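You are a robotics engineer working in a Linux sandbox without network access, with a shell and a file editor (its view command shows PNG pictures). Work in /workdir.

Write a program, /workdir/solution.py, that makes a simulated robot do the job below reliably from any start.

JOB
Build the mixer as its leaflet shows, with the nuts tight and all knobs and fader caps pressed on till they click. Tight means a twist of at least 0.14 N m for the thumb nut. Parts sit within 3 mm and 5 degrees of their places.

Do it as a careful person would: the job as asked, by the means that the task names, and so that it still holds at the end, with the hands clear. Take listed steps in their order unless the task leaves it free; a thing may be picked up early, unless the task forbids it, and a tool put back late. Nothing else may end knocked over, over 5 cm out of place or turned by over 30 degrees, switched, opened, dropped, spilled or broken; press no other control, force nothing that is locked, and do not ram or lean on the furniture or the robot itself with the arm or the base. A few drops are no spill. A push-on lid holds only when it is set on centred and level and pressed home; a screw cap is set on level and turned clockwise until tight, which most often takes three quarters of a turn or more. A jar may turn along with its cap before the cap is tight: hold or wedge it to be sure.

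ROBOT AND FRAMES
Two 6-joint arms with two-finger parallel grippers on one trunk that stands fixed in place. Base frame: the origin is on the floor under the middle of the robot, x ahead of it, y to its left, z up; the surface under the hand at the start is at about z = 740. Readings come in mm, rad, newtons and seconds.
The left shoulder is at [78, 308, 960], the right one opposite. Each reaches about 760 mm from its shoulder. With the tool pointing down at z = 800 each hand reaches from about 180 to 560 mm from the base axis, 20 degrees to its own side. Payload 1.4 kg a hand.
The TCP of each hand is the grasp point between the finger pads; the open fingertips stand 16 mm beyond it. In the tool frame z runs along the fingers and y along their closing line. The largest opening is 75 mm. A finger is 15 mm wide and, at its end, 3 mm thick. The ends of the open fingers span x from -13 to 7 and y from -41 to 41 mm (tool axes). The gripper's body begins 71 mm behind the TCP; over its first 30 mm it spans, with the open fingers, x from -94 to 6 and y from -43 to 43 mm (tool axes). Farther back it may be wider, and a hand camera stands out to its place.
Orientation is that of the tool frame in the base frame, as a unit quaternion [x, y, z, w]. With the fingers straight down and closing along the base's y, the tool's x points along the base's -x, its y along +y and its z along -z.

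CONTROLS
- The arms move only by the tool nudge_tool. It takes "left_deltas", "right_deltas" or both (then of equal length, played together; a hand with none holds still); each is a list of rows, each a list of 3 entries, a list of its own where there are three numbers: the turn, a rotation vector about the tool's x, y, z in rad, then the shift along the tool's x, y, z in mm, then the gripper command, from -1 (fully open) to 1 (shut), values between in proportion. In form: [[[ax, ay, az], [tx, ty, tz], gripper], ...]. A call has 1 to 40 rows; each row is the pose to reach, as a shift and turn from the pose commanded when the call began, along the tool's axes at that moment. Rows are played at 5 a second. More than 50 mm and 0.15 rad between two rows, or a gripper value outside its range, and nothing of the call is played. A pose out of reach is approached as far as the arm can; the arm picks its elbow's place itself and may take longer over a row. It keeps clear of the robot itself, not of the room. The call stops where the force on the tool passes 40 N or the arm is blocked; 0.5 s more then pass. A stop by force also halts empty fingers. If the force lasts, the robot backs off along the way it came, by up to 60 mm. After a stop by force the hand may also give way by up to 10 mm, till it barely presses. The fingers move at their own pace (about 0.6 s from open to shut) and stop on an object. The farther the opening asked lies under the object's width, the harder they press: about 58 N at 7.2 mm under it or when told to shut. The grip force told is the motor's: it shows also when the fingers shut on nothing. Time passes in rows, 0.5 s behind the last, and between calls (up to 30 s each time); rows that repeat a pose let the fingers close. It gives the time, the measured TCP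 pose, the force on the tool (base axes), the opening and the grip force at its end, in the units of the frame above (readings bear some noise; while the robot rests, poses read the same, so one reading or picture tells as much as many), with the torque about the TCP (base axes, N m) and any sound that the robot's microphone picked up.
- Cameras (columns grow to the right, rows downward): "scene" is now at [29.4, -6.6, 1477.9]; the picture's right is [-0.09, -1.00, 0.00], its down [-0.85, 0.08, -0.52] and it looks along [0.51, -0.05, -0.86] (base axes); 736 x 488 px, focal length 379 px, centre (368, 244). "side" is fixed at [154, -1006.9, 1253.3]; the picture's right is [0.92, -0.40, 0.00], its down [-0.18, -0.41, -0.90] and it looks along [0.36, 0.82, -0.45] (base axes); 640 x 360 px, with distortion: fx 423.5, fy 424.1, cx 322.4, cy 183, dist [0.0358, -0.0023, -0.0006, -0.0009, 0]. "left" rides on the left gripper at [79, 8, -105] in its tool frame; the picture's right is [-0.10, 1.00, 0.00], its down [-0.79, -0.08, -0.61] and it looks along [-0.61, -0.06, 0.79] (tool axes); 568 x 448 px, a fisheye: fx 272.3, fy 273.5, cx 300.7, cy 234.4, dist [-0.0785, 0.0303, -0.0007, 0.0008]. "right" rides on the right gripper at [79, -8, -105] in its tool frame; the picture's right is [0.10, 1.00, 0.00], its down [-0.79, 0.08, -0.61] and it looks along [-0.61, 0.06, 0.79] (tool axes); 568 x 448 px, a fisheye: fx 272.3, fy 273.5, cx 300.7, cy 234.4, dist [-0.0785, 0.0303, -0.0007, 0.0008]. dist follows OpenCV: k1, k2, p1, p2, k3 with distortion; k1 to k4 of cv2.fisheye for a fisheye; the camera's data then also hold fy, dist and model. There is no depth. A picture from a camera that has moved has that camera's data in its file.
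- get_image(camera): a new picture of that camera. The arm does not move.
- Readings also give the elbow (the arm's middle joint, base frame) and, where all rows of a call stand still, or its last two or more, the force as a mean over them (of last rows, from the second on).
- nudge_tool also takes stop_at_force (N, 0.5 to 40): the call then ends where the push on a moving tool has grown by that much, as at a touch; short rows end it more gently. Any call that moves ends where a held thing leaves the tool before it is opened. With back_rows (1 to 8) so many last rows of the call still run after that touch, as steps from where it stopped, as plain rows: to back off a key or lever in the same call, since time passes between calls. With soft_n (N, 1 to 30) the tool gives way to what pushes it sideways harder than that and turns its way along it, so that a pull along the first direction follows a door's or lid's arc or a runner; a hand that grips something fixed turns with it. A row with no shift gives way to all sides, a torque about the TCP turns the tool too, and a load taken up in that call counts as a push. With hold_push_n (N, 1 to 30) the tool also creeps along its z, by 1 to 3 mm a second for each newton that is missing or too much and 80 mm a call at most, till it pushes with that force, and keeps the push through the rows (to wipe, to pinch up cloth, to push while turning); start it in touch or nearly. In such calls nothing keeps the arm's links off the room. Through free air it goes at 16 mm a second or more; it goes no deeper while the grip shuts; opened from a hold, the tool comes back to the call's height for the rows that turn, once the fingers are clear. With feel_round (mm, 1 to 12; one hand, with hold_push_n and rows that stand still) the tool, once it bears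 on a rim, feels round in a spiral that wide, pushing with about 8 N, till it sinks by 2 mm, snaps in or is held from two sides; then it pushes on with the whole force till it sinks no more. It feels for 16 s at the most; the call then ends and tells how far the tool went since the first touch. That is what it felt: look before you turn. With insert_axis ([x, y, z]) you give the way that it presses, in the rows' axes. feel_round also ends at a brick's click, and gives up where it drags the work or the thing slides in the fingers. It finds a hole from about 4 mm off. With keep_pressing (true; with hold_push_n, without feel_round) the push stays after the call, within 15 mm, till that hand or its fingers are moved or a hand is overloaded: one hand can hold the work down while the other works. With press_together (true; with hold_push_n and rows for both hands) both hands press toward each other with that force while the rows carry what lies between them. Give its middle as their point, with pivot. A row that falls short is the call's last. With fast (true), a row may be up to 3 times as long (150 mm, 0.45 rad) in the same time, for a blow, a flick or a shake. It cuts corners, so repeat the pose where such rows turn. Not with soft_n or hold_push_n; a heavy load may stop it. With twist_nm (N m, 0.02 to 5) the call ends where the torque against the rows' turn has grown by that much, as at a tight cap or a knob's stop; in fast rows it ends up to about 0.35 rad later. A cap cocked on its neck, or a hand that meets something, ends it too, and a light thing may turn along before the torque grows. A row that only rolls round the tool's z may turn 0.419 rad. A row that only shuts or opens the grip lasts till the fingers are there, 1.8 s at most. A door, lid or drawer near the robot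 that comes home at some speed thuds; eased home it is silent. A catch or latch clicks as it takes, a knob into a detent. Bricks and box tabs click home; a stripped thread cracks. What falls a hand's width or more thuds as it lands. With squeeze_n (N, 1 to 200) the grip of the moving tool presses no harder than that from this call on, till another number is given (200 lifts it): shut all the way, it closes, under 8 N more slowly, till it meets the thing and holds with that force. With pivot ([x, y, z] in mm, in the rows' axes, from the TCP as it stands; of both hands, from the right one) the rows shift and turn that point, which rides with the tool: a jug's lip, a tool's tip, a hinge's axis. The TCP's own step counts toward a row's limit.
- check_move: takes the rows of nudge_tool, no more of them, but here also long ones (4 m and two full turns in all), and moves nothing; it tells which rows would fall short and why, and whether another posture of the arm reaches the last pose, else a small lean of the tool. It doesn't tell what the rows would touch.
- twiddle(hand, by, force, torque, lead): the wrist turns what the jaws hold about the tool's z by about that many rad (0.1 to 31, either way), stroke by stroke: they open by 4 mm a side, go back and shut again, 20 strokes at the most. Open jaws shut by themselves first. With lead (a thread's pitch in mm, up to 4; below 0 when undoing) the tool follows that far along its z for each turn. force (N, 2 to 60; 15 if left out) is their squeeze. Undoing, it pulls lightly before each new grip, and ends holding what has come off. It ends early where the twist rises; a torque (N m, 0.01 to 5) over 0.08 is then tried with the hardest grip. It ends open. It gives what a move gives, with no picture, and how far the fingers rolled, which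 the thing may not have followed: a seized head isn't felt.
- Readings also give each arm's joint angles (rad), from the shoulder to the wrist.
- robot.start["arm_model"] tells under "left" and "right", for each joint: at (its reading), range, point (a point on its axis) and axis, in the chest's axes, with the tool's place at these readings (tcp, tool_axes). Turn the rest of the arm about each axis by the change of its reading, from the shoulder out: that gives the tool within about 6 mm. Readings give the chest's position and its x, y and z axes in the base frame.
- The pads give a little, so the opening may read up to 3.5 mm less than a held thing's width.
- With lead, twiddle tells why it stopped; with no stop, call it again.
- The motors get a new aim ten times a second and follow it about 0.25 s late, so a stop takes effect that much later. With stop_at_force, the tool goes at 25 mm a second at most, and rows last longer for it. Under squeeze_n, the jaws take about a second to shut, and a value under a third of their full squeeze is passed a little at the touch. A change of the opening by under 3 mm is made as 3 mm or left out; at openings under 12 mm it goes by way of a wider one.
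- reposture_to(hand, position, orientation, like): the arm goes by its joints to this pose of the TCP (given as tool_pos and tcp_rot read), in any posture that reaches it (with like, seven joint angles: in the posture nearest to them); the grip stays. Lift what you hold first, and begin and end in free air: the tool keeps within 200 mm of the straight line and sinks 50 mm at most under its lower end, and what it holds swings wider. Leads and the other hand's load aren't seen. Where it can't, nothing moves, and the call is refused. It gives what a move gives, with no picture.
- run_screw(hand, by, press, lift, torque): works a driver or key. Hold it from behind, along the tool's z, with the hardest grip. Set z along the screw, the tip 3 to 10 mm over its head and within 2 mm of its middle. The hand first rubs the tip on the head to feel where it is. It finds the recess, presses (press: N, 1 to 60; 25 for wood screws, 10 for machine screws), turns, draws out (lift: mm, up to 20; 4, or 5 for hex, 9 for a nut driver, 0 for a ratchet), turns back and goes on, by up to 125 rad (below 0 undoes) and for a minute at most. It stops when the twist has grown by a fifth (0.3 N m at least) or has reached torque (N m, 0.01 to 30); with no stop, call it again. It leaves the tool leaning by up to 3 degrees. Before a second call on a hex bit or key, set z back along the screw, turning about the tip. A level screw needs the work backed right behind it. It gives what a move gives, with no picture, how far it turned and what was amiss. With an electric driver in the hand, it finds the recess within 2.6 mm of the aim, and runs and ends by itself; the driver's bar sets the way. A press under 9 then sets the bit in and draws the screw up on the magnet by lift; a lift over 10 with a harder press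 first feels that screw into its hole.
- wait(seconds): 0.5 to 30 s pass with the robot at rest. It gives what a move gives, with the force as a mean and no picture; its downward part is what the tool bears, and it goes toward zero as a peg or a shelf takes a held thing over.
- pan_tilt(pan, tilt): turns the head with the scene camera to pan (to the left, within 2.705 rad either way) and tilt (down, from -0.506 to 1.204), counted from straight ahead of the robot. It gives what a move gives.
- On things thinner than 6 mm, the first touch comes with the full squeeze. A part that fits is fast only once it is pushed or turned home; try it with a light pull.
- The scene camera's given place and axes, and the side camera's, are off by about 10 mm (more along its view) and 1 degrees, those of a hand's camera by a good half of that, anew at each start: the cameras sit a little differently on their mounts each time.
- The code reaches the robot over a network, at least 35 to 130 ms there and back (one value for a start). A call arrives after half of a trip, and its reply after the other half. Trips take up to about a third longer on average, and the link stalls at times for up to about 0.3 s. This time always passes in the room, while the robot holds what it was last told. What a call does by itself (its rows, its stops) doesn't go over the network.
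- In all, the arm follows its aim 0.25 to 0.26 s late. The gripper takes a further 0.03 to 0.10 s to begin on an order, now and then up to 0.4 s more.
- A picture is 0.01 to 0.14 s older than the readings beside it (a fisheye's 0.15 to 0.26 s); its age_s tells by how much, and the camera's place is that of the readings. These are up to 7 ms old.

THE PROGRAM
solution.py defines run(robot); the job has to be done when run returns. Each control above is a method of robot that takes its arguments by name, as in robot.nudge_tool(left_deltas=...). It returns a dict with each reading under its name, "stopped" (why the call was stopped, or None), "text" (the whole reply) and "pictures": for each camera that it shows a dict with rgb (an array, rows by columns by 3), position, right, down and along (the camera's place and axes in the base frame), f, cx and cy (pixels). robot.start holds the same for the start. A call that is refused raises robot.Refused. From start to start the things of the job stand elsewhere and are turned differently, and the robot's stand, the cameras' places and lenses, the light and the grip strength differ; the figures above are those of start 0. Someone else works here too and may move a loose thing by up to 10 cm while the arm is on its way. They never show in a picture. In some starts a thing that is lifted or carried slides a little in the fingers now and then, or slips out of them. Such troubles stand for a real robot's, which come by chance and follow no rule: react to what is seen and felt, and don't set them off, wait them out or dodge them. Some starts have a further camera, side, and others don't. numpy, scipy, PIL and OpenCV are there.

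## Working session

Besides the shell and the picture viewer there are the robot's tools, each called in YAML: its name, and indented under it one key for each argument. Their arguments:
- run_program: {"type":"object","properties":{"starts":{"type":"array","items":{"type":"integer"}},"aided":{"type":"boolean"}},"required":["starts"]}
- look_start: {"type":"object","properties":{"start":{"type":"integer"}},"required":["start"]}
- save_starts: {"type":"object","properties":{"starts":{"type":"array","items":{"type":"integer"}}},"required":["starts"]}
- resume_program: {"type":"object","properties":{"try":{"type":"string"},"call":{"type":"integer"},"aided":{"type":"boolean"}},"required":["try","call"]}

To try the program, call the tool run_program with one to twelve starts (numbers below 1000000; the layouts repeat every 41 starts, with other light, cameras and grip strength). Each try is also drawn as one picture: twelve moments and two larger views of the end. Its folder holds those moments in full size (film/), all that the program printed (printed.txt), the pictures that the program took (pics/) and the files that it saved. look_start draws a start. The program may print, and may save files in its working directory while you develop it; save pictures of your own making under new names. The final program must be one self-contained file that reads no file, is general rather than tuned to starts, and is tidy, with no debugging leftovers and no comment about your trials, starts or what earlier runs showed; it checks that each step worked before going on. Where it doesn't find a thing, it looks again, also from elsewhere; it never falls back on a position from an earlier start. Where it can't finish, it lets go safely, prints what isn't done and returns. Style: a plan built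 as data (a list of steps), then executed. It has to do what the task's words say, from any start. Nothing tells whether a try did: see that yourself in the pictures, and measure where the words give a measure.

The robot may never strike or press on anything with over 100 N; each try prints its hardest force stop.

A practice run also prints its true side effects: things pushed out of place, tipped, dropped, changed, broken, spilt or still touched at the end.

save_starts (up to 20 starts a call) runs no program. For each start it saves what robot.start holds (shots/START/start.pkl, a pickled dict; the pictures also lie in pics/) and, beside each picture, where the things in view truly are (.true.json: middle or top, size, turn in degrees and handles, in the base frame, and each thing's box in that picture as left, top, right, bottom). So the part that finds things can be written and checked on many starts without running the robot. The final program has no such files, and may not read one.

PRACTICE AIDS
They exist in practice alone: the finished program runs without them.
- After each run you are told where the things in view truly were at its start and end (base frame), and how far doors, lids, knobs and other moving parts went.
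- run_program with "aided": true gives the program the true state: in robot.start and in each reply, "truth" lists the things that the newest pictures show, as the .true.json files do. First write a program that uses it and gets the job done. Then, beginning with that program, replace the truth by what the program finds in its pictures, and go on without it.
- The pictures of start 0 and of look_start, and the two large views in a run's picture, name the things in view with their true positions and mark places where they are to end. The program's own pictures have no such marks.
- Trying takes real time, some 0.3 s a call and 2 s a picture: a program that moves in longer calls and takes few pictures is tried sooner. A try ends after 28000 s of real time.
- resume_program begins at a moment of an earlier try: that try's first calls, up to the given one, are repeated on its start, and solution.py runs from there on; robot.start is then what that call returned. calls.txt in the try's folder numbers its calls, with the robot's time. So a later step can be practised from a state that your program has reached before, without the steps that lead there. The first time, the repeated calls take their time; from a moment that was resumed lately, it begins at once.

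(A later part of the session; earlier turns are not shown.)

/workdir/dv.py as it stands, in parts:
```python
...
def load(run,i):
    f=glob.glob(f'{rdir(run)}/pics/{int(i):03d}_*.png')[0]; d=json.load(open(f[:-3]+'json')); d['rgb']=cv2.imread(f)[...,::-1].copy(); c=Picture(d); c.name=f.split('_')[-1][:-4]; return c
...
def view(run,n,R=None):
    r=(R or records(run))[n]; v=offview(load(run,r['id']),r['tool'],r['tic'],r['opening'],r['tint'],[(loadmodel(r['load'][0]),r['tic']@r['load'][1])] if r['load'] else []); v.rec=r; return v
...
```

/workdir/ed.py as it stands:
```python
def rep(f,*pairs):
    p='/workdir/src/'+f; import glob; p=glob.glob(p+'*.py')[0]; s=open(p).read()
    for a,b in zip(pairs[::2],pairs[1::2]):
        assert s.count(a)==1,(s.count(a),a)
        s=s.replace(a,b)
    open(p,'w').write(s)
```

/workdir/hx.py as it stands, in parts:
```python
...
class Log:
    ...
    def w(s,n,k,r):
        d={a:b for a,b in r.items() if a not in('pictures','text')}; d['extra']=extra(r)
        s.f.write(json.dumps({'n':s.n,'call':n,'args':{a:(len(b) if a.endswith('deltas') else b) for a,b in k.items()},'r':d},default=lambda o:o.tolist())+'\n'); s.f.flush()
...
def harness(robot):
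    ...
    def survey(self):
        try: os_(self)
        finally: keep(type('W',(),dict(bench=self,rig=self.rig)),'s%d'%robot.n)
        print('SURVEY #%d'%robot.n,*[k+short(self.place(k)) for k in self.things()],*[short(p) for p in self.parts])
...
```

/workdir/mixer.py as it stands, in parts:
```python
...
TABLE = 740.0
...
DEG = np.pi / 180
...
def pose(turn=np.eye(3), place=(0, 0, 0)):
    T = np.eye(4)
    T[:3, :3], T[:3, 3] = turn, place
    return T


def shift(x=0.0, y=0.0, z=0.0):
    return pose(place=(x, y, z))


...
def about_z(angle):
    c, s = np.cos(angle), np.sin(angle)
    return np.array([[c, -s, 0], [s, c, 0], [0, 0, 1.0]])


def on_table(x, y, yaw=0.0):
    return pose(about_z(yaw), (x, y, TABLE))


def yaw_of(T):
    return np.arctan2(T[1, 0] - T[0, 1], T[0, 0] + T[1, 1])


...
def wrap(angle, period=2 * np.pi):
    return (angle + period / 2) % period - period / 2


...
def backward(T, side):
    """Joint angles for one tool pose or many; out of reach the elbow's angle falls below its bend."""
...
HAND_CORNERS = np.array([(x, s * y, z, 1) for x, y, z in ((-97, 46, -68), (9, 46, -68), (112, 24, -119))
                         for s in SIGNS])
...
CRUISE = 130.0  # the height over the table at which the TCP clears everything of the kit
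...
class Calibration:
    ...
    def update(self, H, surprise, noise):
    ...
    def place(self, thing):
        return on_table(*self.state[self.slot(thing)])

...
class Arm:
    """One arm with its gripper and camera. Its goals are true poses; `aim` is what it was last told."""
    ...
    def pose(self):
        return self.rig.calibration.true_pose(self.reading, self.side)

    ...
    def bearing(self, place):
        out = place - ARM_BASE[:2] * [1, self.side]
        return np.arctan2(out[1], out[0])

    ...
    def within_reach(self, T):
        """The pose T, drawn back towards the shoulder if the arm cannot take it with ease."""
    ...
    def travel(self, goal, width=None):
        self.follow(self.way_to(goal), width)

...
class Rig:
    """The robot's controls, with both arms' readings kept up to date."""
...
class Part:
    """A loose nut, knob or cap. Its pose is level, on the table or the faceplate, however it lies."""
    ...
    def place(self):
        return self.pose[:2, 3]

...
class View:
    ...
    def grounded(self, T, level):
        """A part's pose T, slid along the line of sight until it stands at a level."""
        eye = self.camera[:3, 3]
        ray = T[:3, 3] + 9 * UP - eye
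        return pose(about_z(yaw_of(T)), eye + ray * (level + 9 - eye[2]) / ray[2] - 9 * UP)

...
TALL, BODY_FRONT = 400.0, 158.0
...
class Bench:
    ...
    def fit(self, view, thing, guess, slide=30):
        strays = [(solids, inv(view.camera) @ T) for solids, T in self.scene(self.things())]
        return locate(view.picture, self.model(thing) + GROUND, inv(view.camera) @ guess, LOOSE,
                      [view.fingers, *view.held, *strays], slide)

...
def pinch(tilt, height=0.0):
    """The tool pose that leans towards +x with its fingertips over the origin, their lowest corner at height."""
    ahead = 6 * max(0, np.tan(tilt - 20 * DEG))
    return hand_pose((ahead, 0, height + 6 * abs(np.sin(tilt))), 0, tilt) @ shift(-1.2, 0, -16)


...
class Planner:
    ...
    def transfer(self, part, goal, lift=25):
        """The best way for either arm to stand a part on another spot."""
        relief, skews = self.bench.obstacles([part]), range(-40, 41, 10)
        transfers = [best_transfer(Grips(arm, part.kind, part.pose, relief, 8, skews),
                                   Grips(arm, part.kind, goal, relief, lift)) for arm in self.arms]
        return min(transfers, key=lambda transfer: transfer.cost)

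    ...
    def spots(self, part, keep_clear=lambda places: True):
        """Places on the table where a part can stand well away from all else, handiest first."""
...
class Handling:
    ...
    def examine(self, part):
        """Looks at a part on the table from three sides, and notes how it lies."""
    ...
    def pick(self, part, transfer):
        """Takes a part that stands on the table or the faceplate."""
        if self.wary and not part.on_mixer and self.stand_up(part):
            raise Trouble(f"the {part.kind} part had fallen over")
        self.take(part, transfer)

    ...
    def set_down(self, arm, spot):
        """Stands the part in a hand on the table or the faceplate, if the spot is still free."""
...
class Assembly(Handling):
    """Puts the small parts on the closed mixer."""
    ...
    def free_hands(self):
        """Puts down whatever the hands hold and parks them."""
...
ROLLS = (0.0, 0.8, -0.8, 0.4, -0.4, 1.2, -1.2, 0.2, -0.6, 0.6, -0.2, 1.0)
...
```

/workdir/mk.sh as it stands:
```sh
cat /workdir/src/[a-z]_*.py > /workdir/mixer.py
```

run_program:
  starts: [33]
  aided: true

```text
start 33: the program crashed; ended at 58 s after 30 calls; force stops 0; side effects: none; picture: runs/082_start33/film.png
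truly, at the start (base frame, mm): mixer case middle [565.0, 93.0, 770.0], turned -79.0 degrees; channel card middle [598.0, 425.0, 776.0], turned -94.0 degrees; channel card middle [588.0, 294.0, 776.0], turned -94.0 degrees; channel card middle [594.0, 381.0, 776.0], turned -94.0 degrees; main card middle [591.0, 337.0, 776.0], turned -94.0 degrees; faceplate middle [593.0, -216.0, 758.0], turned -90.0 degrees; thumb nut middle [339.0, 396.0, 746.0], turned 59.0 degrees; thumb nut middle [335.0, 292.0, 746.0], turned -44.0 degrees; thumb nut middle [381.0, 197.0, 746.0], turned 7.0 degrees; thumb nut middle [359.0, -256.0, 746.0], turned -89.0 degrees; red knob middle [410.0, 327.0, 749.0], turned 80.0 degrees; red knob middle [391.0, 432.0, 749.0], turned 104.0 degrees; red knob middle [360.0, 10.0, 749.0], turned -104.0 degrees; blue knob middle [388.0, 138.0, 749.0], turned -148.0 degrees; blue knob middle [367.0, -53.0, 749.0], turned -140.0 degrees; blue knob middle [476.0, 480.0, 749.0], turned -121.0 degrees
truly, at the end (base frame, mm): mixer case middle [565.0, 93.0, 770.0], turned -79.0 degrees; channel card middle [598.0, 425.0, 776.0], turned -94.0 degrees; channel card middle [588.0, 294.0, 776.0], turned -94.0 degrees; channel card middle [594.0, 381.0, 776.0], turned -94.0 degrees; main card middle [591.0, 337.0, 776.0], turned -94.0 degrees; faceplate middle [593.0, -216.0, 758.0], turned -90.0 degrees; thumb nut middle [339.0, 396.0, 746.0], turned 59.0 degrees; thumb nut middle [335.0, 292.0, 746.0], turned -44.0 degrees; thumb nut middle [381.0, 197.0, 746.0], turned 7.0 degrees; thumb nut middle [359.0, -256.0, 746.0], turned -89.0 degrees; red knob middle [410.0, 327.0, 749.0], turned 80.0 degrees; red knob middle [391.0, 432.0, 749.0], turned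 104.0 degrees; red knob middle [360.0, 10.0, 749.0], turned -104.0 degrees; blue knob middle [388.0, 138.0, 749.0], turned -148.0 degrees; blue knob middle [367.0, -53.0, 749.0], turned -140.0 degrees; blue knob middle [476.0, 480.0, 749.0], turned -121.0 degrees
[0-2] free_hands -> 
    see case l #24 q0.84 1044 REJECTED jump [0. 0.] res [564.3  85.5  -0.7] [ -0.5  -0.7 -80.8]
    see rack l #24 q0.83 798 REJECTED jump [0. 0.] res [588.9 360.7   2.4] [ -0.    0.  -94.5]
    see plate r #24 q0.92 207 REJECTED jump [0. 0.] res [ 590.4 -216.2   -0.5] [ -0.8   0.2 -89.8]
SURVEY #24 case(561.2,94.4,740.0;-78.6) rack(587.5,361.5,740.0;-94.1) plate(593.5,-214.8,740.0;-89.8) cap(427,-166) yellow(360,-204) black(465,-212) red(357,10) red(406,327) blue(366,-53) nut(358,-254) blue(385,139) cap(317,215) cap(325,112) nut(380,197) blue(472,482) nut(330,294) nut(333,397) red(386,434)
[24-30] examine RAISED Trouble('the cap part is not where it was')
the cap part is not where it was
Traceback (most recent call last):
  File "solution.py", line 15, in run
    print('joints',robot.last['left_joint angles'],robot.last['right_joint angles'],robot.last['left_tool_pos'],[backward(a.aim,a.side).round(2) for a in w.rig.arms])
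                   ~~~~~~~~~~^^^^^^^^^^^^^^^^^^^^^
KeyError: 'left_joint angles'
```

```bash
cd /workdir; cp good_v2.py solution.py
```

```text
(no output)
```

```bash
cd /workdir; cat > solution.py <<'E'
import sys; sys.path.insert(0,'/workdir')
from hx import *
def run(robot):
    robot=harness(robot); w=Assembly(robot); w.free_hands(); w.bench.survey()
    oc=Rig.call
    def call(self,control,**k):
        r=oc(self,control,**k)
        if r.get('stopped') or 'out of reach' in r['text']: print('TEXT',r['text'][:1200])
        return r
    Rig.call=call
    for xy in ((316,333),(310,333),(300,333),(290,330),(290,-300)):
        p=Part('cap',on_table(*xy,0))
        try: w.examine(p)
        except Trouble as t: print(t)
        print('joints',[(k,v) for k,v in robot.last.items() if 'joint' in k],robot.last['left_tool_pos'],[backward(a.aim,a.side).round(2) for a in w.rig.arms])
        w.free_hands()
E
```

```text
(no output)
```

run_program:
  starts: [33]
  aided: true

```text
start 33: the program crashed; ended at 59 s after 30 calls; force stops 0; side effects: none; picture: runs/083_start33/film.png
truly, at the start (base frame, mm): mixer case middle [565.0, 93.0, 770.0], turned -79.0 degrees; channel card middle [598.0, 425.0, 776.0], turned -94.0 degrees; channel card middle [588.0, 294.0, 776.0], turned -94.0 degrees; channel card middle [594.0, 381.0, 776.0], turned -94.0 degrees; main card middle [591.0, 337.0, 776.0], turned -94.0 degrees; faceplate middle [593.0, -216.0, 758.0], turned -90.0 degrees; thumb nut middle [339.0, 396.0, 746.0], turned 59.0 degrees; thumb nut middle [335.0, 292.0, 746.0], turned -44.0 degrees; thumb nut middle [381.0, 197.0, 746.0], turned 7.0 degrees; thumb nut middle [359.0, -256.0, 746.0], turned -89.0 degrees; red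 knob middle [410.0, 327.0, 749.0], turned 80.0 degrees; red knob middle [391.0, 432.0, 749.0], turned 104.0 degrees; red knob middle [360.0, 10.0, 749.0], turned -104.0 degrees; blue knob middle [388.0, 138.0, 749.0], turned -148.0 degrees; blue knob middle [367.0, -53.0, 749.0], turned -140.0 degrees; blue knob middle [476.0, 480.0, 749.0], turned -121.0 degrees
truly, at the end (base frame, mm): mixer case middle [565.0, 93.0, 770.0], turned -79.0 degrees; channel card middle [598.0, 425.0, 776.0], turned -94.0 degrees; channel card middle [588.0, 294.0, 776.0], turned -94.0 degrees; channel card middle [594.0, 381.0, 776.0], turned -94.0 degrees; main card middle [591.0, 337.0, 776.0], turned -94.0 degrees; faceplate middle [593.0, -216.0, 758.0], turned -90.0 degrees; thumb nut middle [339.0, 396.0, 746.0], turned 59.0 degrees; thumb nut middle [335.0, 292.0, 746.0], turned -44.0 degrees; thumb nut middle [381.0, 197.0, 746.0], turned 7.0 degrees; thumb nut middle [359.0, -256.0, 746.0], turned -89.0 degrees; red knob middle [410.0, 327.0, 749.0], turned 80.0 degrees; red knob middle [391.0, 432.0, 749.0], turned 104.0 degrees; red knob middle [360.0, 10.0, 749.0], turned -104.0 degrees; blue knob middle [388.0, 138.0, 749.0], turned -148.0 degrees; blue knob middle [367.0, -53.0, 749.0], turned -140.0 degrees; blue knob middle [476.0, 480.0, 749.0], turned -121.0 degrees
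[0-2] free_hands -> 
    see case l #24 q0.84 1044 REJECTED jump [0. 0.] res [564.4  85.7  -0.8] [ -0.5  -0.7 -80.8]
    see rack l #24 q0.83 793 REJECTED jump [0. 0.] res [589.3 361.1   2.2] [  0.    0.  -94.4]
    see plate r #24 q0.92 208 REJECTED jump [0. 0.] res [ 591.1 -215.9   -0.1] [ -0.8   0.1 -89.7]
SURVEY #24 case(561.4,93.8,740.0;-78.6) rack(587.7,360.9,740.0;-94.1) plate(593.5,-215.2,740.0;-89.8) cap(427,-166) yellow(359,-205) black(465,-212) red(357,9) blue(367,-53) red(406,326) blue(385,139) nut(358,-254) nut(377,197) cap(325,112) cap(317,215) blue(473,481) nut(329,292) nut(333,398) red(386,434)
[24-30] examine RAISED Trouble('the cap part is not where it was')
the cap part is not where it was
Traceback (most recent call last):
  File "solution.py", line 15, in run
    print('joints',[(k,v) for k,v in robot.last.items() if 'joint' in k],robot.last['left_tool_pos'],[backward(a.aim,a.side).round(2) for a in w.rig.arms])
                                                                         ~~~~~~~~~~^^^^^^^^^^^^^^^^^
KeyError: 'left_tool_pos'
```

```bash
cd /workdir; cp good_v2.py solution.py; python3 - <<'E'
import pickle
s=pickle.load(open('shots/0/start.pkl','rb')) if __import__('os').path.exists('shots/0/start.pkl') else None
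if s: print([(j['range']) for j in s['arm_model']['left']['joints']] if 'joints' in s['arm_model']['left'] else s['arm_model']['left'])
E
```

```text
{'at': [-0.43005, 0.09146, 0.0, 1.77867, 1.26589, 1.57917, -0.42638], 'range': [[-2.58309, 3.01942], [-1.53589, 2.05949], [0.0, 0.0], [0.03491, 3.05433], [-1.53589, 1.53589], [0.03491, 3.10669], [-2.05949, 2.05949]], 'point': [[60.0, 300.0, -40.9], [78.2, 308.3, 0.0], [78.2, 308.3, 0.0], [100.1, 318.4, 262.9], [329.0, 423.3, 248.0], [365.3, 440.0, 174.2], [329.4, 423.9, 138.7]], 'axis': [[0.0, 0.0, -1.0], [-0.4169, 0.909, 0.0], [0.0, 0.0, 0.0], [-0.4169, 0.909, 0.0], [-0.4169, 0.909, 0.0], [0.9089, 0.4169, 0.0057], [-0.0017, -0.0099, 1.0]], 'slides': [False, False, False, False, False, False, False], 'tcp': [285.6, 425.0, 7.6], 'tool_axes': [[-1.0, -0.0037, -0.0017], [-0.0037, 0.9999, 0.0099], [0.0017, 0.0099, -1.0]]}
```

```bash
cd /workdir; cat > solution.py <<'E'
import sys; sys.path.insert(0,'/workdir')
from hx import *
def run(robot):
    robot=harness(robot); w=Assembly(robot); w.free_hands(); w.bench.survey()
    oc=Rig.call; last={}
    def call(self,control,**k):
        r=oc(self,control,**k); last.update(r)
        if r.get('stopped') or 'out of reach' in r['text']: print('TEXT',r['text'][:1200])
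        return r
    Rig.call=call
    for xy in ((310,333),(304,333),(298,333),(290,330),(290,-300)):
        p=Part('cap',on_table(*xy,0))
        try: w.examine(p)
        except Trouble as t: print(t)
        print('joints',[(k,v) for k,v in last.items() if 'joint' in k],[(a.reading[:3,3].round(),backward(a.aim,a.side).round(2)) for a in w.rig.arms])
        w.free_hands()
E
```

```text
(no output)
```

run_program:
  starts: [33]
  aided: true

```text
start 33: the program ran to its end; ended at 159 s after 72 calls; force stops 0; side effects: none; picture: runs/084_start33/film.png
truly, at the start (base frame, mm): mixer case middle [565.0, 93.0, 770.0], turned -79.0 degrees; channel card middle [598.0, 425.0, 776.0], turned -94.0 degrees; channel card middle [588.0, 294.0, 776.0], turned -94.0 degrees; channel card middle [594.0, 381.0, 776.0], turned -94.0 degrees; main card middle [591.0, 337.0, 776.0], turned -94.0 degrees; faceplate middle [593.0, -216.0, 758.0], turned -90.0 degrees; thumb nut middle [339.0, 396.0, 746.0], turned 59.0 degrees; thumb nut middle [335.0, 292.0, 746.0], turned -44.0 degrees; thumb nut middle [381.0, 197.0, 746.0], turned 7.0 degrees; thumb nut middle [359.0, -256.0, 746.0], turned -89.0 degrees; red knob middle [410.0, 327.0, 749.0], turned 80.0 degrees; red knob middle [391.0, 432.0, 749.0], turned 104.0 degrees; red knob middle [360.0, 10.0, 749.0], turned -104.0 degrees; blue knob middle [388.0, 138.0, 749.0], turned -148.0 degrees; blue knob middle [367.0, -53.0, 749.0], turned -140.0 degrees; blue knob middle [476.0, 480.0, 749.0], turned -121.0 degrees
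truly, at the end (base frame, mm): mixer case middle [565.0, 93.0, 770.0], turned -79.0 degrees; channel card middle [598.0, 425.0, 776.0], turned -94.0 degrees; channel card middle [588.0, 294.0, 776.0], turned -94.0 degrees; channel card middle [594.0, 381.0, 776.0], turned -94.0 degrees; main card middle [591.0, 337.0, 776.0], turned -94.0 degrees; faceplate middle [593.0, -216.0, 758.0], turned -90.0 degrees; thumb nut middle [339.0, 396.0, 746.0], turned 59.0 degrees; thumb nut middle [335.0, 292.0, 746.0], turned -44.0 degrees; thumb nut middle [381.0, 197.0, 746.0], turned 7.0 degrees; thumb nut middle [359.0, -256.0, 746.0], turned -89.0 degrees; red knob middle [410.0, 327.0, 749.0], turned 80.0 degrees; red knob middle [391.0, 432.0, 749.0], turned 104.0 degrees; red knob middle [360.0, 10.0, 749.0], turned -104.0 degrees; blue knob middle [388.0, 138.0, 749.0], turned -148.0 degrees; blue knob middle [367.0, -53.0, 749.0], turned -140.0 degrees; blue knob middle [476.0, 480.0, 749.0], turned -121.0 degrees
right_joint angles: [-0.311, 0.312, 0.0, 1.58, 1.25, 1.573, -0.312]
right_elbow: [156.0, -331.2, 1211.0]
left joints allow a turn about the tool's z of: [2.094, -2.269]
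chest position: [0.1, 0.0, 960.1]
chest axes: [[1.0, 0.0, 0.0], [0.0, 1.0, 0.0], [0.0, 0.0, 1.0]]
head pan, tilt: [0.01, 1.199]
[54-59] examine RAISED Trouble('the left arm was stopped on its way')
the left arm was stopped on its way
joints [('left_joint angles', [-0.122, -0.178, 0.0, 2.772, 0.042, 1.559, -0.031]), ('right_joint angles', [-0.311, 0.312, 0.0, 1.58, 1.25, 1.573, -0.312]), ("left joints allow a turn about the tool's z of", [2.094, -2.269])] [(array([289., 328., 811.]), array([ 0.12, -0.18,  2.77,  0.04,  1.58,  0.03])), (array([ 352., -408.,  951.]), array([-0.32,  0.31,  1.59,  1.25,  1.57, -0.32]))]
[59-63] free_hands -> 
    #68  right hand out of reach, approached as far as the arm can: row 13 (row 13: the arm would meet the robot's body; short by 7.0 mm and 0.0 rad)
TEXT time: 152.1
left_tool_pos: [335.3, 412.8, 945.8]
left_tcp_rot: [0.017, 1.0, -0.009, 0.008]
left_wrist_force: [-2.1, -0.3, -0.2]
left_torque: [0.01, 0.01, 0.04]
left_opening: 43.1
left_gripper_force: 0.1
left_joint angles: [-0.346, 0.251, 0.0, 1.674, 1.208, 1.55, -0.38]
left_elbow: [141.0, 329.0, 1216.0]
right_tool_pos: [284.3, -300.7, 807.7]
right_tcp_rot: [0.002, 0.971, 0.004, 0.239]
right_wrist_force: [-3.2, -0.3, -0.3]
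right_torque: [-0.02, -0.07, -0.01]
right_opening: 30.0
right_gripper_force: 0.1
right_joint angles: [-0.01, -0.176, 0.0, 2.777, 0.058, 1.559, -0.003]
right_elbow: [33.9, -300.0, 1220.0]
right hand out of reach, approached as far as the arm can: row 13 (row 13: the arm would meet the robot's body; short by 7.0 mm and 0.0 rad)
right joints allow a turn about the tool's z of: [2.269, -2.269]
chest position: [0.1, 0.0, 960.1]
chest axes: [[1.0, 0.0, 0.0], [0.0, 1.0, 0.0], [0.0, 0.0, 1.0]]
head pan, tilt: [0.01, 1.199]
[63-68] examine RAISED Trouble('the right arm was stopped on its way')
the right arm was stopped on its way
joints [('left_joint angles', [-0.346, 0.251, 0.0, 1.674, 1.208, 1.55, -0.38]), ('right_joint angles', [-0.01, -0.176, 0.0, 2.777, 0.058, 1.559, -0.003]), ("left joints allow a turn about the tool's z of", [1.745, -2.618]), ("right joints allow a turn about the tool's z of", [2.269, -2.269])] [(array([335., 413., 946.]), array([0.34, 0.24, 1.68, 1.2 , 1.59, 0.37])), (array([ 284., -301.,  808.]), array([-0.01, -0.18,  2.78,  0.06,  1.56, -0.  ]))]
[68-72] free_hands ->
```

```bash
cd /workdir; cp good_v2.py solution.py
```

```text
(no output)
```

```bash
cd /workdir; grep -v "^left_\|^right_\|^chest\|^head\|^left j\|^right j" runs/084_start33/printed.txt | cut -c1-220 | tail -22; echo; grep -H "robot's body" runs/0[67]*/out.txt | cut -c1-200 | head -30; grep -n "HAND_CORNERS =" -A3 solution.py; grep -n "off_the_wall\|room_aside" solution.py; python3 - <<'E'
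import json,glob,os
fs=sorted(glob.glob('runs/080_start34/pics/*.json'),key=lambda f:int(os.path.basename(f).split('_')[0]))
for f in fs[-290:-205]:
    j=json.load(open(f)); print(os.path.basename(f)[:-5],[round(x) for x in j['position']],end=' | ')
E
```

```text
[34-40] examine RAISED Trouble('the cap part is not where it was')
the cap part is not where it was
joints [('left_joint angles', [-0.141, -0.094, 0.0, 2.73, 0.002, 1.55, -0.04]), ('right_joint angles', [-0.311, 0.312, 0.0, 1.58, 1.25, 1.573, -0.311]), ("left joints allow a turn about the tool's z of", [2.094, -2.269])
[40-44] free_hands -> 
[44-50] examine RAISED Trouble('the cap part is not where it was')
the cap part is not where it was
joints [('left_joint angles', [-0.138, -0.129, 0.0, 2.749, 0.012, 1.56, -0.031]), ('right_joint angles', [-0.311, 0.312, 0.0, 1.58, 1.25, 1.573, -0.311]), ("left joints allow a turn about the tool's z of", [2.094, -2.269
[50-54] free_hands -> 
    #59  left hand out of reach, approached as far as the arm can: row 14 (row 14: the arm would meet the robot's body; short by 3.0 mm and 0.0 rad)
TEXT time: 132.7
left hand out of reach, approached as far as the arm can: row 14 (row 14: the arm would meet the robot's body; short by 3.0 mm and 0.0 rad)
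[54-59] examine RAISED Trouble('the left arm was stopped on its way')
the left arm was stopped on its way
joints [('left_joint angles', [-0.122, -0.178, 0.0, 2.772, 0.042, 1.559, -0.031]), ('right_joint angles', [-0.311, 0.312, 0.0, 1.58, 1.25, 1.573, -0.312]), ("left joints allow a turn about the tool's z of", [2.094, -2.26
[59-63] free_hands -> 
    #68  right hand out of reach, approached as far as the arm can: row 13 (row 13: the arm would meet the robot's body; short by 7.0 mm and 0.0 rad)
TEXT time: 152.1
right hand out of reach, approached as far as the arm can: row 13 (row 13: the arm would meet the robot's body; short by 7.0 mm and 0.0 rad)
[63-68] examine RAISED Trouble('the right arm was stopped on its way')
the right arm was stopped on its way
joints [('left_joint angles', [-0.346, 0.251, 0.0, 1.674, 1.208, 1.55, -0.38]), ('right_joint angles', [-0.01, -0.176, 0.0, 2.777, 0.058, 1.559, -0.003]), ("left joints allow a turn about the tool's z of", [1.745, -2.618
[68-72] free_hands -> 

578:HAND_CORNERS = np.array([(x, s * y, z, 1) for x, y, z in ((-97, 46, -68), (9, 46, -68), (112, 24, -119))
579-                         for s in SIGNS])
580-
581-
740:    def room_aside(self, poses):
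747:    def off_the_wall(self, T):
748:        return shift(y=self.side * min(self.room_aside(T) - 15, 0)) @ T
752:        T = self.off_the_wall(T)
769:        return [self.off_the_wall(forward(a + (b - a) * k / count, self.side)[0]) for k in range(count + 1)] + [goal]
1503:    return np.where((margin > 0) & (arm.room_aside(poses) > 35), costs, np.inf)
369_right [466, -423, 881] | 374_right [465, -426, 883] | 375_left [252, 120, 989] | 380_left [252, 120, 988] | 385_left [252, 120, 988] | 389_left [252, 120, 988] | 394_left [252, 120, 988] | 396_left [252, 120, 988] | 398_left [252, 120, 988] | 400_left [252, 120, 988] | 402_left [252, 120, 988] | 404_left [252, 120, 988] | 409_left [252, 120, 988] | 412_left [305, 392, 856] | 414_left [284, 204, 857] | 416_left [250, 301, 856] | 418_left [362, 207, 902] | 430_left [244, 87, 938] | 432_left [242, 87, 930] | 436_left [241, 94, 917] | 442_left [242, 88, 915] | 446_left [382, 174, 914] | 449_left [387, 172, 913] | 454_left [386, 173, 935] | 456_left [302, 26, 970] | 458_left [301, 25, 936] | 504_left [242, 115, 935] | 506_left [300, 528, 857] | 508_left [373, 348, 852] | 510_left [298, 418, 855] | 512_left [341, 435, 904] | 524_left [410, 122, 946] | 527_left [402, 122, 934] | 530_left [400, 119, 935] | 537_left [399, 123, 920] | 544_left [400, 119, 919] | 548_left [541, 160, 923] | 551_left [544, 156, 921] | 556_left [541, 157, 943] | 558_left [451, 33, 968] | 562_left [454, 32, 934] | 610_left [391, 109, 932] | 613_right [361, -203, 857] | 615_right [378, -397, 852] | 617_right [329, -305, 858] | 619_right [367, -300, 904] | 636_right [254, -102, 940] | 638_right [252, -101, 933] | 642_right [254, -96, 919] | 649_right [252, -101, 916] | 653_right [314, -27, 914] | 655_right [319, -27, 913] | 660_right [313, -30, 936] | 662_right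 [406, -168, 967] | 664_right [408, -165, 933] | 711_right [308, -192, 940] | 714_left [469, 592, 854] | 716_left [531, 413, 855] | 718_left [470, 490, 855] | 720_left [468, 481, 849] | 736_left [377, -46, 892] | 738_left [374, -42, 882] | 746_left [377, -40, 866] | 749_left [378, -45, 864] | 753_left [376, -46, 863] | 757_left [465, 15, 859] | 759_left [472, 18, 860] | 764_left [466, 16, 880] | 767_right [562, -156, 968] | 771_right [560, -159, 937] | 819_right [430, -165, 942] | 822_left [219, 443, 850] | 824_left [250, 254, 847] | 832_left [283, 423, 1050] | 833_right [288, -116, 1012] | 835_left [390, 404, 1029] | 836_right [266, -144, 1046] | 838_left [309, 306, 1043] | 839_right [372, -116, 987] | 841_left [363, 320, 1024] | 842_right [361, -332, 1028] | 844_left [378, 119, 966] | 845_right [318, -334, 1033] | 847_left [288, 109, 1037] | 848_right [417, -388, 1028] | 
```

```bash
cd /workdir; cat > e33.py <<'E'
from ed import rep
rep('f','TALL, BODY_FRONT = 400.0, 158.0\n','TALL = 400.0\n')
rep('d','CRUISE = 130.0  # the height over the table at which the TCP clears everything of the kit\n',
 'CRUISE = 130.0  # the height over the table at which the TCP clears everything of the kit\n'
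 'BODY_FRONT = 158.0  # the x up to which the robot\'s own body is in the hands\' way\n')
rep('d','''    def raised(self, T, height=CRUISE):
''','''    def viewpoint(self, T):
        """The pose nearest to T that the hand can look from, with room between it and the robot's body."""
        return self.within_reach(shift(max(BODY_FRONT + 15 - (HAND_CORNERS @ T.T)[:, 0].min(), 0)) @ T)

    def raised(self, T, height=CRUISE):
''')
rep('h','''            arm.travel(arm.within_reach(look), width)
''','''            arm.travel(arm.viewpoint(look), width)
''')
rep('h','''                place = on_table(*part.place, arm.bearing(part.place) + turn * DEG)
                post = arm.within_reach(place @ pinch(28 * DEG, height))
''','''                place = on_table(*part.place, arm.bearing(part.place) + turn * DEG + 0.2 * self.rig.favourite_roll)
                post = arm.viewpoint(place @ pinch(28 * DEG, height))
''')
rep('e','''        return self.pose[2, 3] > TABLE + 30
''','''        return self.pose[2, 3] > TABLE + 30

    def nearest_turn(self, T):
        """Of the poses in which the part looks as it does at T, the one that is turned least from its own."""
        turn = wrap(yaw_of(T) - yaw_of(self.pose), np.pi) if self.has_sides else 0.0
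        return pose(about_z(yaw_of(self.pose) + turn), T[:3, 3])
''')
rep('f','''                nearest.pose = seen.pose
''','''                nearest.pose = nearest.nearest_turn(seen.pose)
''')
E
python3 e33.py; sh mk.sh; diff good_v2.py mixer.py; grep -n "^def wrap" -A4 mixer.py; grep -n "def look_for" -A20 mixer.py
```

```text
595a596
> BODY_FRONT = 158.0  # the x up to which the robot's own body is in the hands' way
759a761,764
>     def viewpoint(self, T):
>         """The pose nearest to T that the hand can look from, with room between it and the robot's body."""
>         return self.within_reach(shift(max(BODY_FRONT + 15 - (HAND_CORNERS @ T.T)[:, 0].min(), 0)) @ T)
> 
942a948,952
>     def nearest_turn(self, T):
>         """Of the poses in which the part looks as it does at T, the one that is turned least from its own."""
>         turn = wrap(yaw_of(T) - yaw_of(self.pose), np.pi) if self.has_sides else 0.0
>         return pose(about_z(yaw_of(self.pose) + turn), T[:3, 3])
> 
1147c1157
< TALL, BODY_FRONT = 400.0, 158.0
---
> TALL = 400.0
1416c1426
<                 nearest.pose = seen.pose
---
>                 nearest.pose = nearest.nearest_turn(seen.pose)
2048c2058
<             arm.travel(arm.within_reach(look), width)
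---
>             arm.travel(arm.viewpoint(look), width)
2069,2070c2079,2080
<                 place = on_table(*part.place, arm.bearing(part.place) + turn * DEG)
<                 post = arm.within_reach(place @ pinch(28 * DEG, height))
---
>                 place = on_table(*part.place, arm.bearing(part.place) + turn * DEG + 0.2 * self.rig.favourite_roll)
>                 post = arm.viewpoint(place @ pinch(28 * DEG, height))
69:def wrap(angle, period=2 * np.pi):
70-    return (angle + period / 2) % period - period / 2
71-
72-
73-def apply(T, points):
2053:    def look_for(self, arm, part, goal, width):
2054-        """Brings a loose part's pose up to date from over a hand's goal, or else from beside it."""
2055-        bench, before = self.bench, part.pose
2056-        plain = pose(about_z(arm.bearing(part.place)), before[:3, 3]) @ hand_pose((-40, 0, 95), 0, 30 * DEG)
2057-        for look in (shift(z=45) @ goal, shift(-20, 50, 85) @ goal, shift(-20, -50, 85) @ goal, plain):
2058-            arm.travel(arm.viewpoint(look), width)
2059-            view = View(arm)
2060-            if part.on_mixer:
2061-                on_case = inv(bench.place("case")) @ part.pose
2062-                part.pose = levelled(bench.sight(view, "case") @ on_case)
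2063-            else:
2064-                bench.notice(view)
2065-            fit = view.find_part(part)
2066-            if fit:
2067-                found = view.grounded(view.camera @ fit.pose, part.pose[2, 3])
2068-                yaw = wrap(yaw_of(found) - yaw_of(before), np.pi) if part.has_sides else 0.0
2069-                part.pose = pose(about_z(yaw_of(before) + yaw), found[:3, 3])
2070-                return
2071-        raise Trouble(f"the {part.kind} part is not where it was")
2072-
2073-    def examine(self, part):
```

```bash
cd /workdir; cat > e34.py <<'E'
from ed import rep
rep('e','''    def nearest_turn(self, T):
        """Of the poses in which the part looks as it does at T, the one that is turned least from its own."""
        turn = wrap(yaw_of(T) - yaw_of(self.pose), np.pi) if self.has_sides else 0.0
        return pose(about_z(yaw_of(self.pose) + turn), T[:3, 3])
''','''    def move_to(self, T, before):
        """Of all poses in which it looks as at T, takes the one turned least from `before`: planned grips stay good."""
        turn = wrap(yaw_of(T) - yaw_of(before), np.pi) if self.has_sides else 0.0
        self.pose = pose(about_z(yaw_of(before) + turn), T[:3, 3])
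''')
rep('f','nearest.pose = nearest.nearest_turn(seen.pose)','nearest.move_to(seen.pose, nearest.pose)')
rep('h','''                found = view.grounded(view.camera @ fit.pose, part.pose[2, 3])
                yaw = wrap(yaw_of(found) - yaw_of(before), np.pi) if part.has_sides else 0.0
                part.pose = pose(about_z(yaw_of(before) + yaw), found[:3, 3])
''','''                part.move_to(view.grounded(view.camera @ fit.pose, part.pose[2, 3]), before)
''')
E
python3 e34.py; sh mk.sh; awk 'length>120' mixer.py; cat > t114.py <<'E'
from mixer import *
import collections
a=Arm.__new__(Arm); a.name='left'; a.side=1; a.table_side=600
rng=np.random.default_rng(0); bad=[]; mx=0
for k in range(5000):
    p=np.array((rng.uniform(275,740),rng.uniform(0,560))); fr=rng.choice(ROLLS); turn=rng.choice((-50,50,0)); h=rng.choice(range(45,130,12))
    T=on_table(*p,a.bearing(p)+turn*DEG+0.2*fr)@pinch(28*DEG,h)
    try:
        V=a.viewpoint(T); R=a.raised(V); mx=min(mx,(HAND_CORNERS@V.T)[:,0].min()-BODY_FRONT-15)
    except Trouble: bad.append((p.round(),fr,turn,h))
print(len(bad),mx); [print(*b) for b in bad[:20]]
E
python3 t114.py
cat > solution.py <<'E'
import sys; sys.path.insert(0,'/workdir')
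from hx import *
def run(robot):
    robot=harness(robot); w=Assembly(robot); w.free_hands(); w.bench.survey()
    for xy in ((310,333),(298,333),(280,330),(290,-300)):
        try: w.examine(Part('cap',on_table(*xy,0)))
        except Trouble as t: print(t)
        w.free_hands()
    w.wary=True
    for p in sorted(w.bench.parts,key=lambda p:p.place[0])[:3]:
        for spot in w.planner.spots(p)[:120:3]:
            t=w.planner.transfer(p,spot,8)
            if np.isfinite(t.cost): break
        try: w.pick(p,t); w.set_down(t.arm,spot)
        except Trouble as t: print(t)
        w.free_hands()
E
```

```text
37 -2.842170943040401e-14
[738. 531.] 0.0 50 117
[720.  83.] 1.0 50 129
[717.  17.] -1.2 -50 81
[736.   9.] 0.6 50 129
[721.  67.] 1.0 50 81
[727.  70.] 0.6 50 117
[704.  51.] 1.0 50 129
[730.  41.] -0.8 50 129
[735.  45.] 1.2 50 81
[736.  50.] 0.4 -50 93
[727.   7.] -1.2 50 105
[734.  26.] -0.2 -50 117
[736.   1.] 1.0 -50 93
[729. 559.] -0.2 50 117
[711.  42.] 0.8 50 93
[723.  39.] 0.2 50 129
[727.  42.] 0.4 50 129
[729.   1.] 1.0 50 93
[717.  80.] -1.2 -50 105
[739.  36.] 0.4 -50 81
```

run_program:
  starts: [33]
  aided: true

```text
start 33: the program ran to its end; ended at 271 s after 126 calls; force stops 0; side effects: none; picture: runs/085_start33/film.png
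truly, at the start (base frame, mm): mixer case middle [565.0, 93.0, 770.0], turned -79.0 degrees; channel card middle [598.0, 425.0, 776.0], turned -94.0 degrees; channel card middle [588.0, 294.0, 776.0], turned -94.0 degrees; channel card middle [594.0, 381.0, 776.0], turned -94.0 degrees; main card middle [591.0, 337.0, 776.0], turned -94.0 degrees; faceplate middle [593.0, -216.0, 758.0], turned -90.0 degrees; thumb nut middle [339.0, 396.0, 746.0], turned 59.0 degrees; thumb nut middle [335.0, 292.0, 746.0], turned -44.0 degrees; thumb nut middle [381.0, 197.0, 746.0], turned 7.0 degrees; thumb nut middle [359.0, -256.0, 746.0], turned -89.0 degrees; red knob middle [410.0, 327.0, 749.0], turned 80.0 degrees; red knob middle [391.0, 432.0, 749.0], turned 104.0 degrees; red knob middle [360.0, 10.0, 749.0], turned -104.0 degrees; blue knob middle [388.0, 138.0, 749.0], turned -148.0 degrees; blue knob middle [367.0, -53.0, 749.0], turned -140.0 degrees; blue knob middle [476.0, 480.0, 749.0], turned -121.0 degrees
truly, at the end (base frame, mm): mixer case middle [565.0, 93.0, 770.0], turned -79.0 degrees; channel card middle [598.0, 425.0, 776.0], turned -94.0 degrees; channel card middle [588.0, 294.0, 776.0], turned -94.0 degrees; channel card middle [594.0, 381.0, 776.0], turned -94.0 degrees; main card middle [591.0, 337.0, 776.0], turned -94.0 degrees; faceplate middle [593.0, -216.0, 758.0], turned -90.0 degrees; thumb nut middle [339.0, 396.0, 746.0], turned 59.0 degrees; thumb nut middle [314.0, 294.0, 746.0], turned -44.0 degrees; thumb nut middle [381.0, 197.0, 746.0], turned 7.0 degrees; thumb nut middle [359.0, -256.0, 746.0], turned -89.0 degrees; red knob middle [410.0, 327.0, 749.0], turned 80.0 degrees; red knob middle [391.0, 432.0, 749.0], turned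 104.0 degrees; red knob middle [360.0, 10.0, 749.0], turned -104.0 degrees; blue knob middle [388.0, 138.0, 749.0], turned -148.0 degrees; blue knob middle [367.0, -53.0, 749.0], turned -140.0 degrees; blue knob middle [476.0, 480.0, 749.0], turned -121.0 degrees
[0-2] free_hands -> 
    see case l #24 q0.84 1043 REJECTED jump [0. 0.] res [564.6  85.7  -0.6] [ -0.5  -0.7 -80.6]
    see rack l #24 q0.83 795 REJECTED jump [0. 0.] res [589.  360.1   2.7] [ -0.1  -0.1 -94.6]
    see plate r #24 q0.94 248 REJECTED jump [0. 0.] res [ 590.9 -213.2    0. ] [ -0.4   0.3 -89.7]
SURVEY #24 case(561.3,94.2,740.0;-78.6) rack(587.7,361.3,740.0;-94.1) plate(593.5,-214.9,740.0;-89.8) cap(427,-166) yellow(360,-203) black(465,-212) red(357,9) blue(367,-52) red(406,327) nut(358,-254) blue(385,138) nut(377,197) cap(325,113) cap(317,215) blue(472,481) nut(334,293) red(386,434) nut(333,399) blue(388,168)
[24-30] examine RAISED Trouble('the cap part is not where it was')
the cap part is not where it was
[30-34] free_hands -> 
[34-40] examine RAISED Trouble('the cap part is not where it was')
the cap part is not where it was
[40-44] free_hands -> 
[44-50] examine RAISED Trouble('the cap part is not where it was')
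the cap part is not where it was
[50-54] free_hands -> 
[54-60] examine RAISED Trouble('the cap part is not where it was')
the cap part is not where it was
[60-64] free_hands -> 
[64-70] examine cap(320,215) -> 
[64-70] stand_up cap(320,215) -> False
[70-75] take cap(319,216) T(l,0,w13,tilt0) -> 
[64-75] pick cap(319,216) T(l,0,w13,tilt0) -> 
[75-83] set_down L(op26.3) (310.0,235.0,740.0;-90.0) -> cap(310,235)
[83-84] free_hands -> 
[84-90] examine cap(327,113) -> 
[84-90] stand_up cap(327,113) -> False
[90-96] take cap(327,113) T(l,3,w13,tilt0) -> 
[84-96] pick cap(327,113) T(l,3,w13,tilt0) -> 
[96-105] set_down L(op26.3) (325.0,115.0,740.0;-90.0) -> cap(325,115)
[105-106] free_hands -> 
[106-112] examine nut(332,294) -> 
[106-112] stand_up nut(332,294) -> False
[112-118] take nut(332,293) T(l,0,w19,tilt0) -> 
[106-118] pick nut(332,293) T(l,0,w19,tilt0) -> 
[118-125] set_down L(op31.9) (310.0,295.0,740.0;-90.0) -> nut(310,295)
[125-126] free_hands ->
```

```bash
cd /workdir; cp mixer.py solution.py
```

```text
(no output)
```

```bash
cd /workdir; cp mixer.py solution.py; cp mixer.py good_v3.py; python3 -c "import solution"; awk 'length>120' solution.py | wc -l; grep -n "truth\|open(\|pickle" solution.py
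```

```text
0
```

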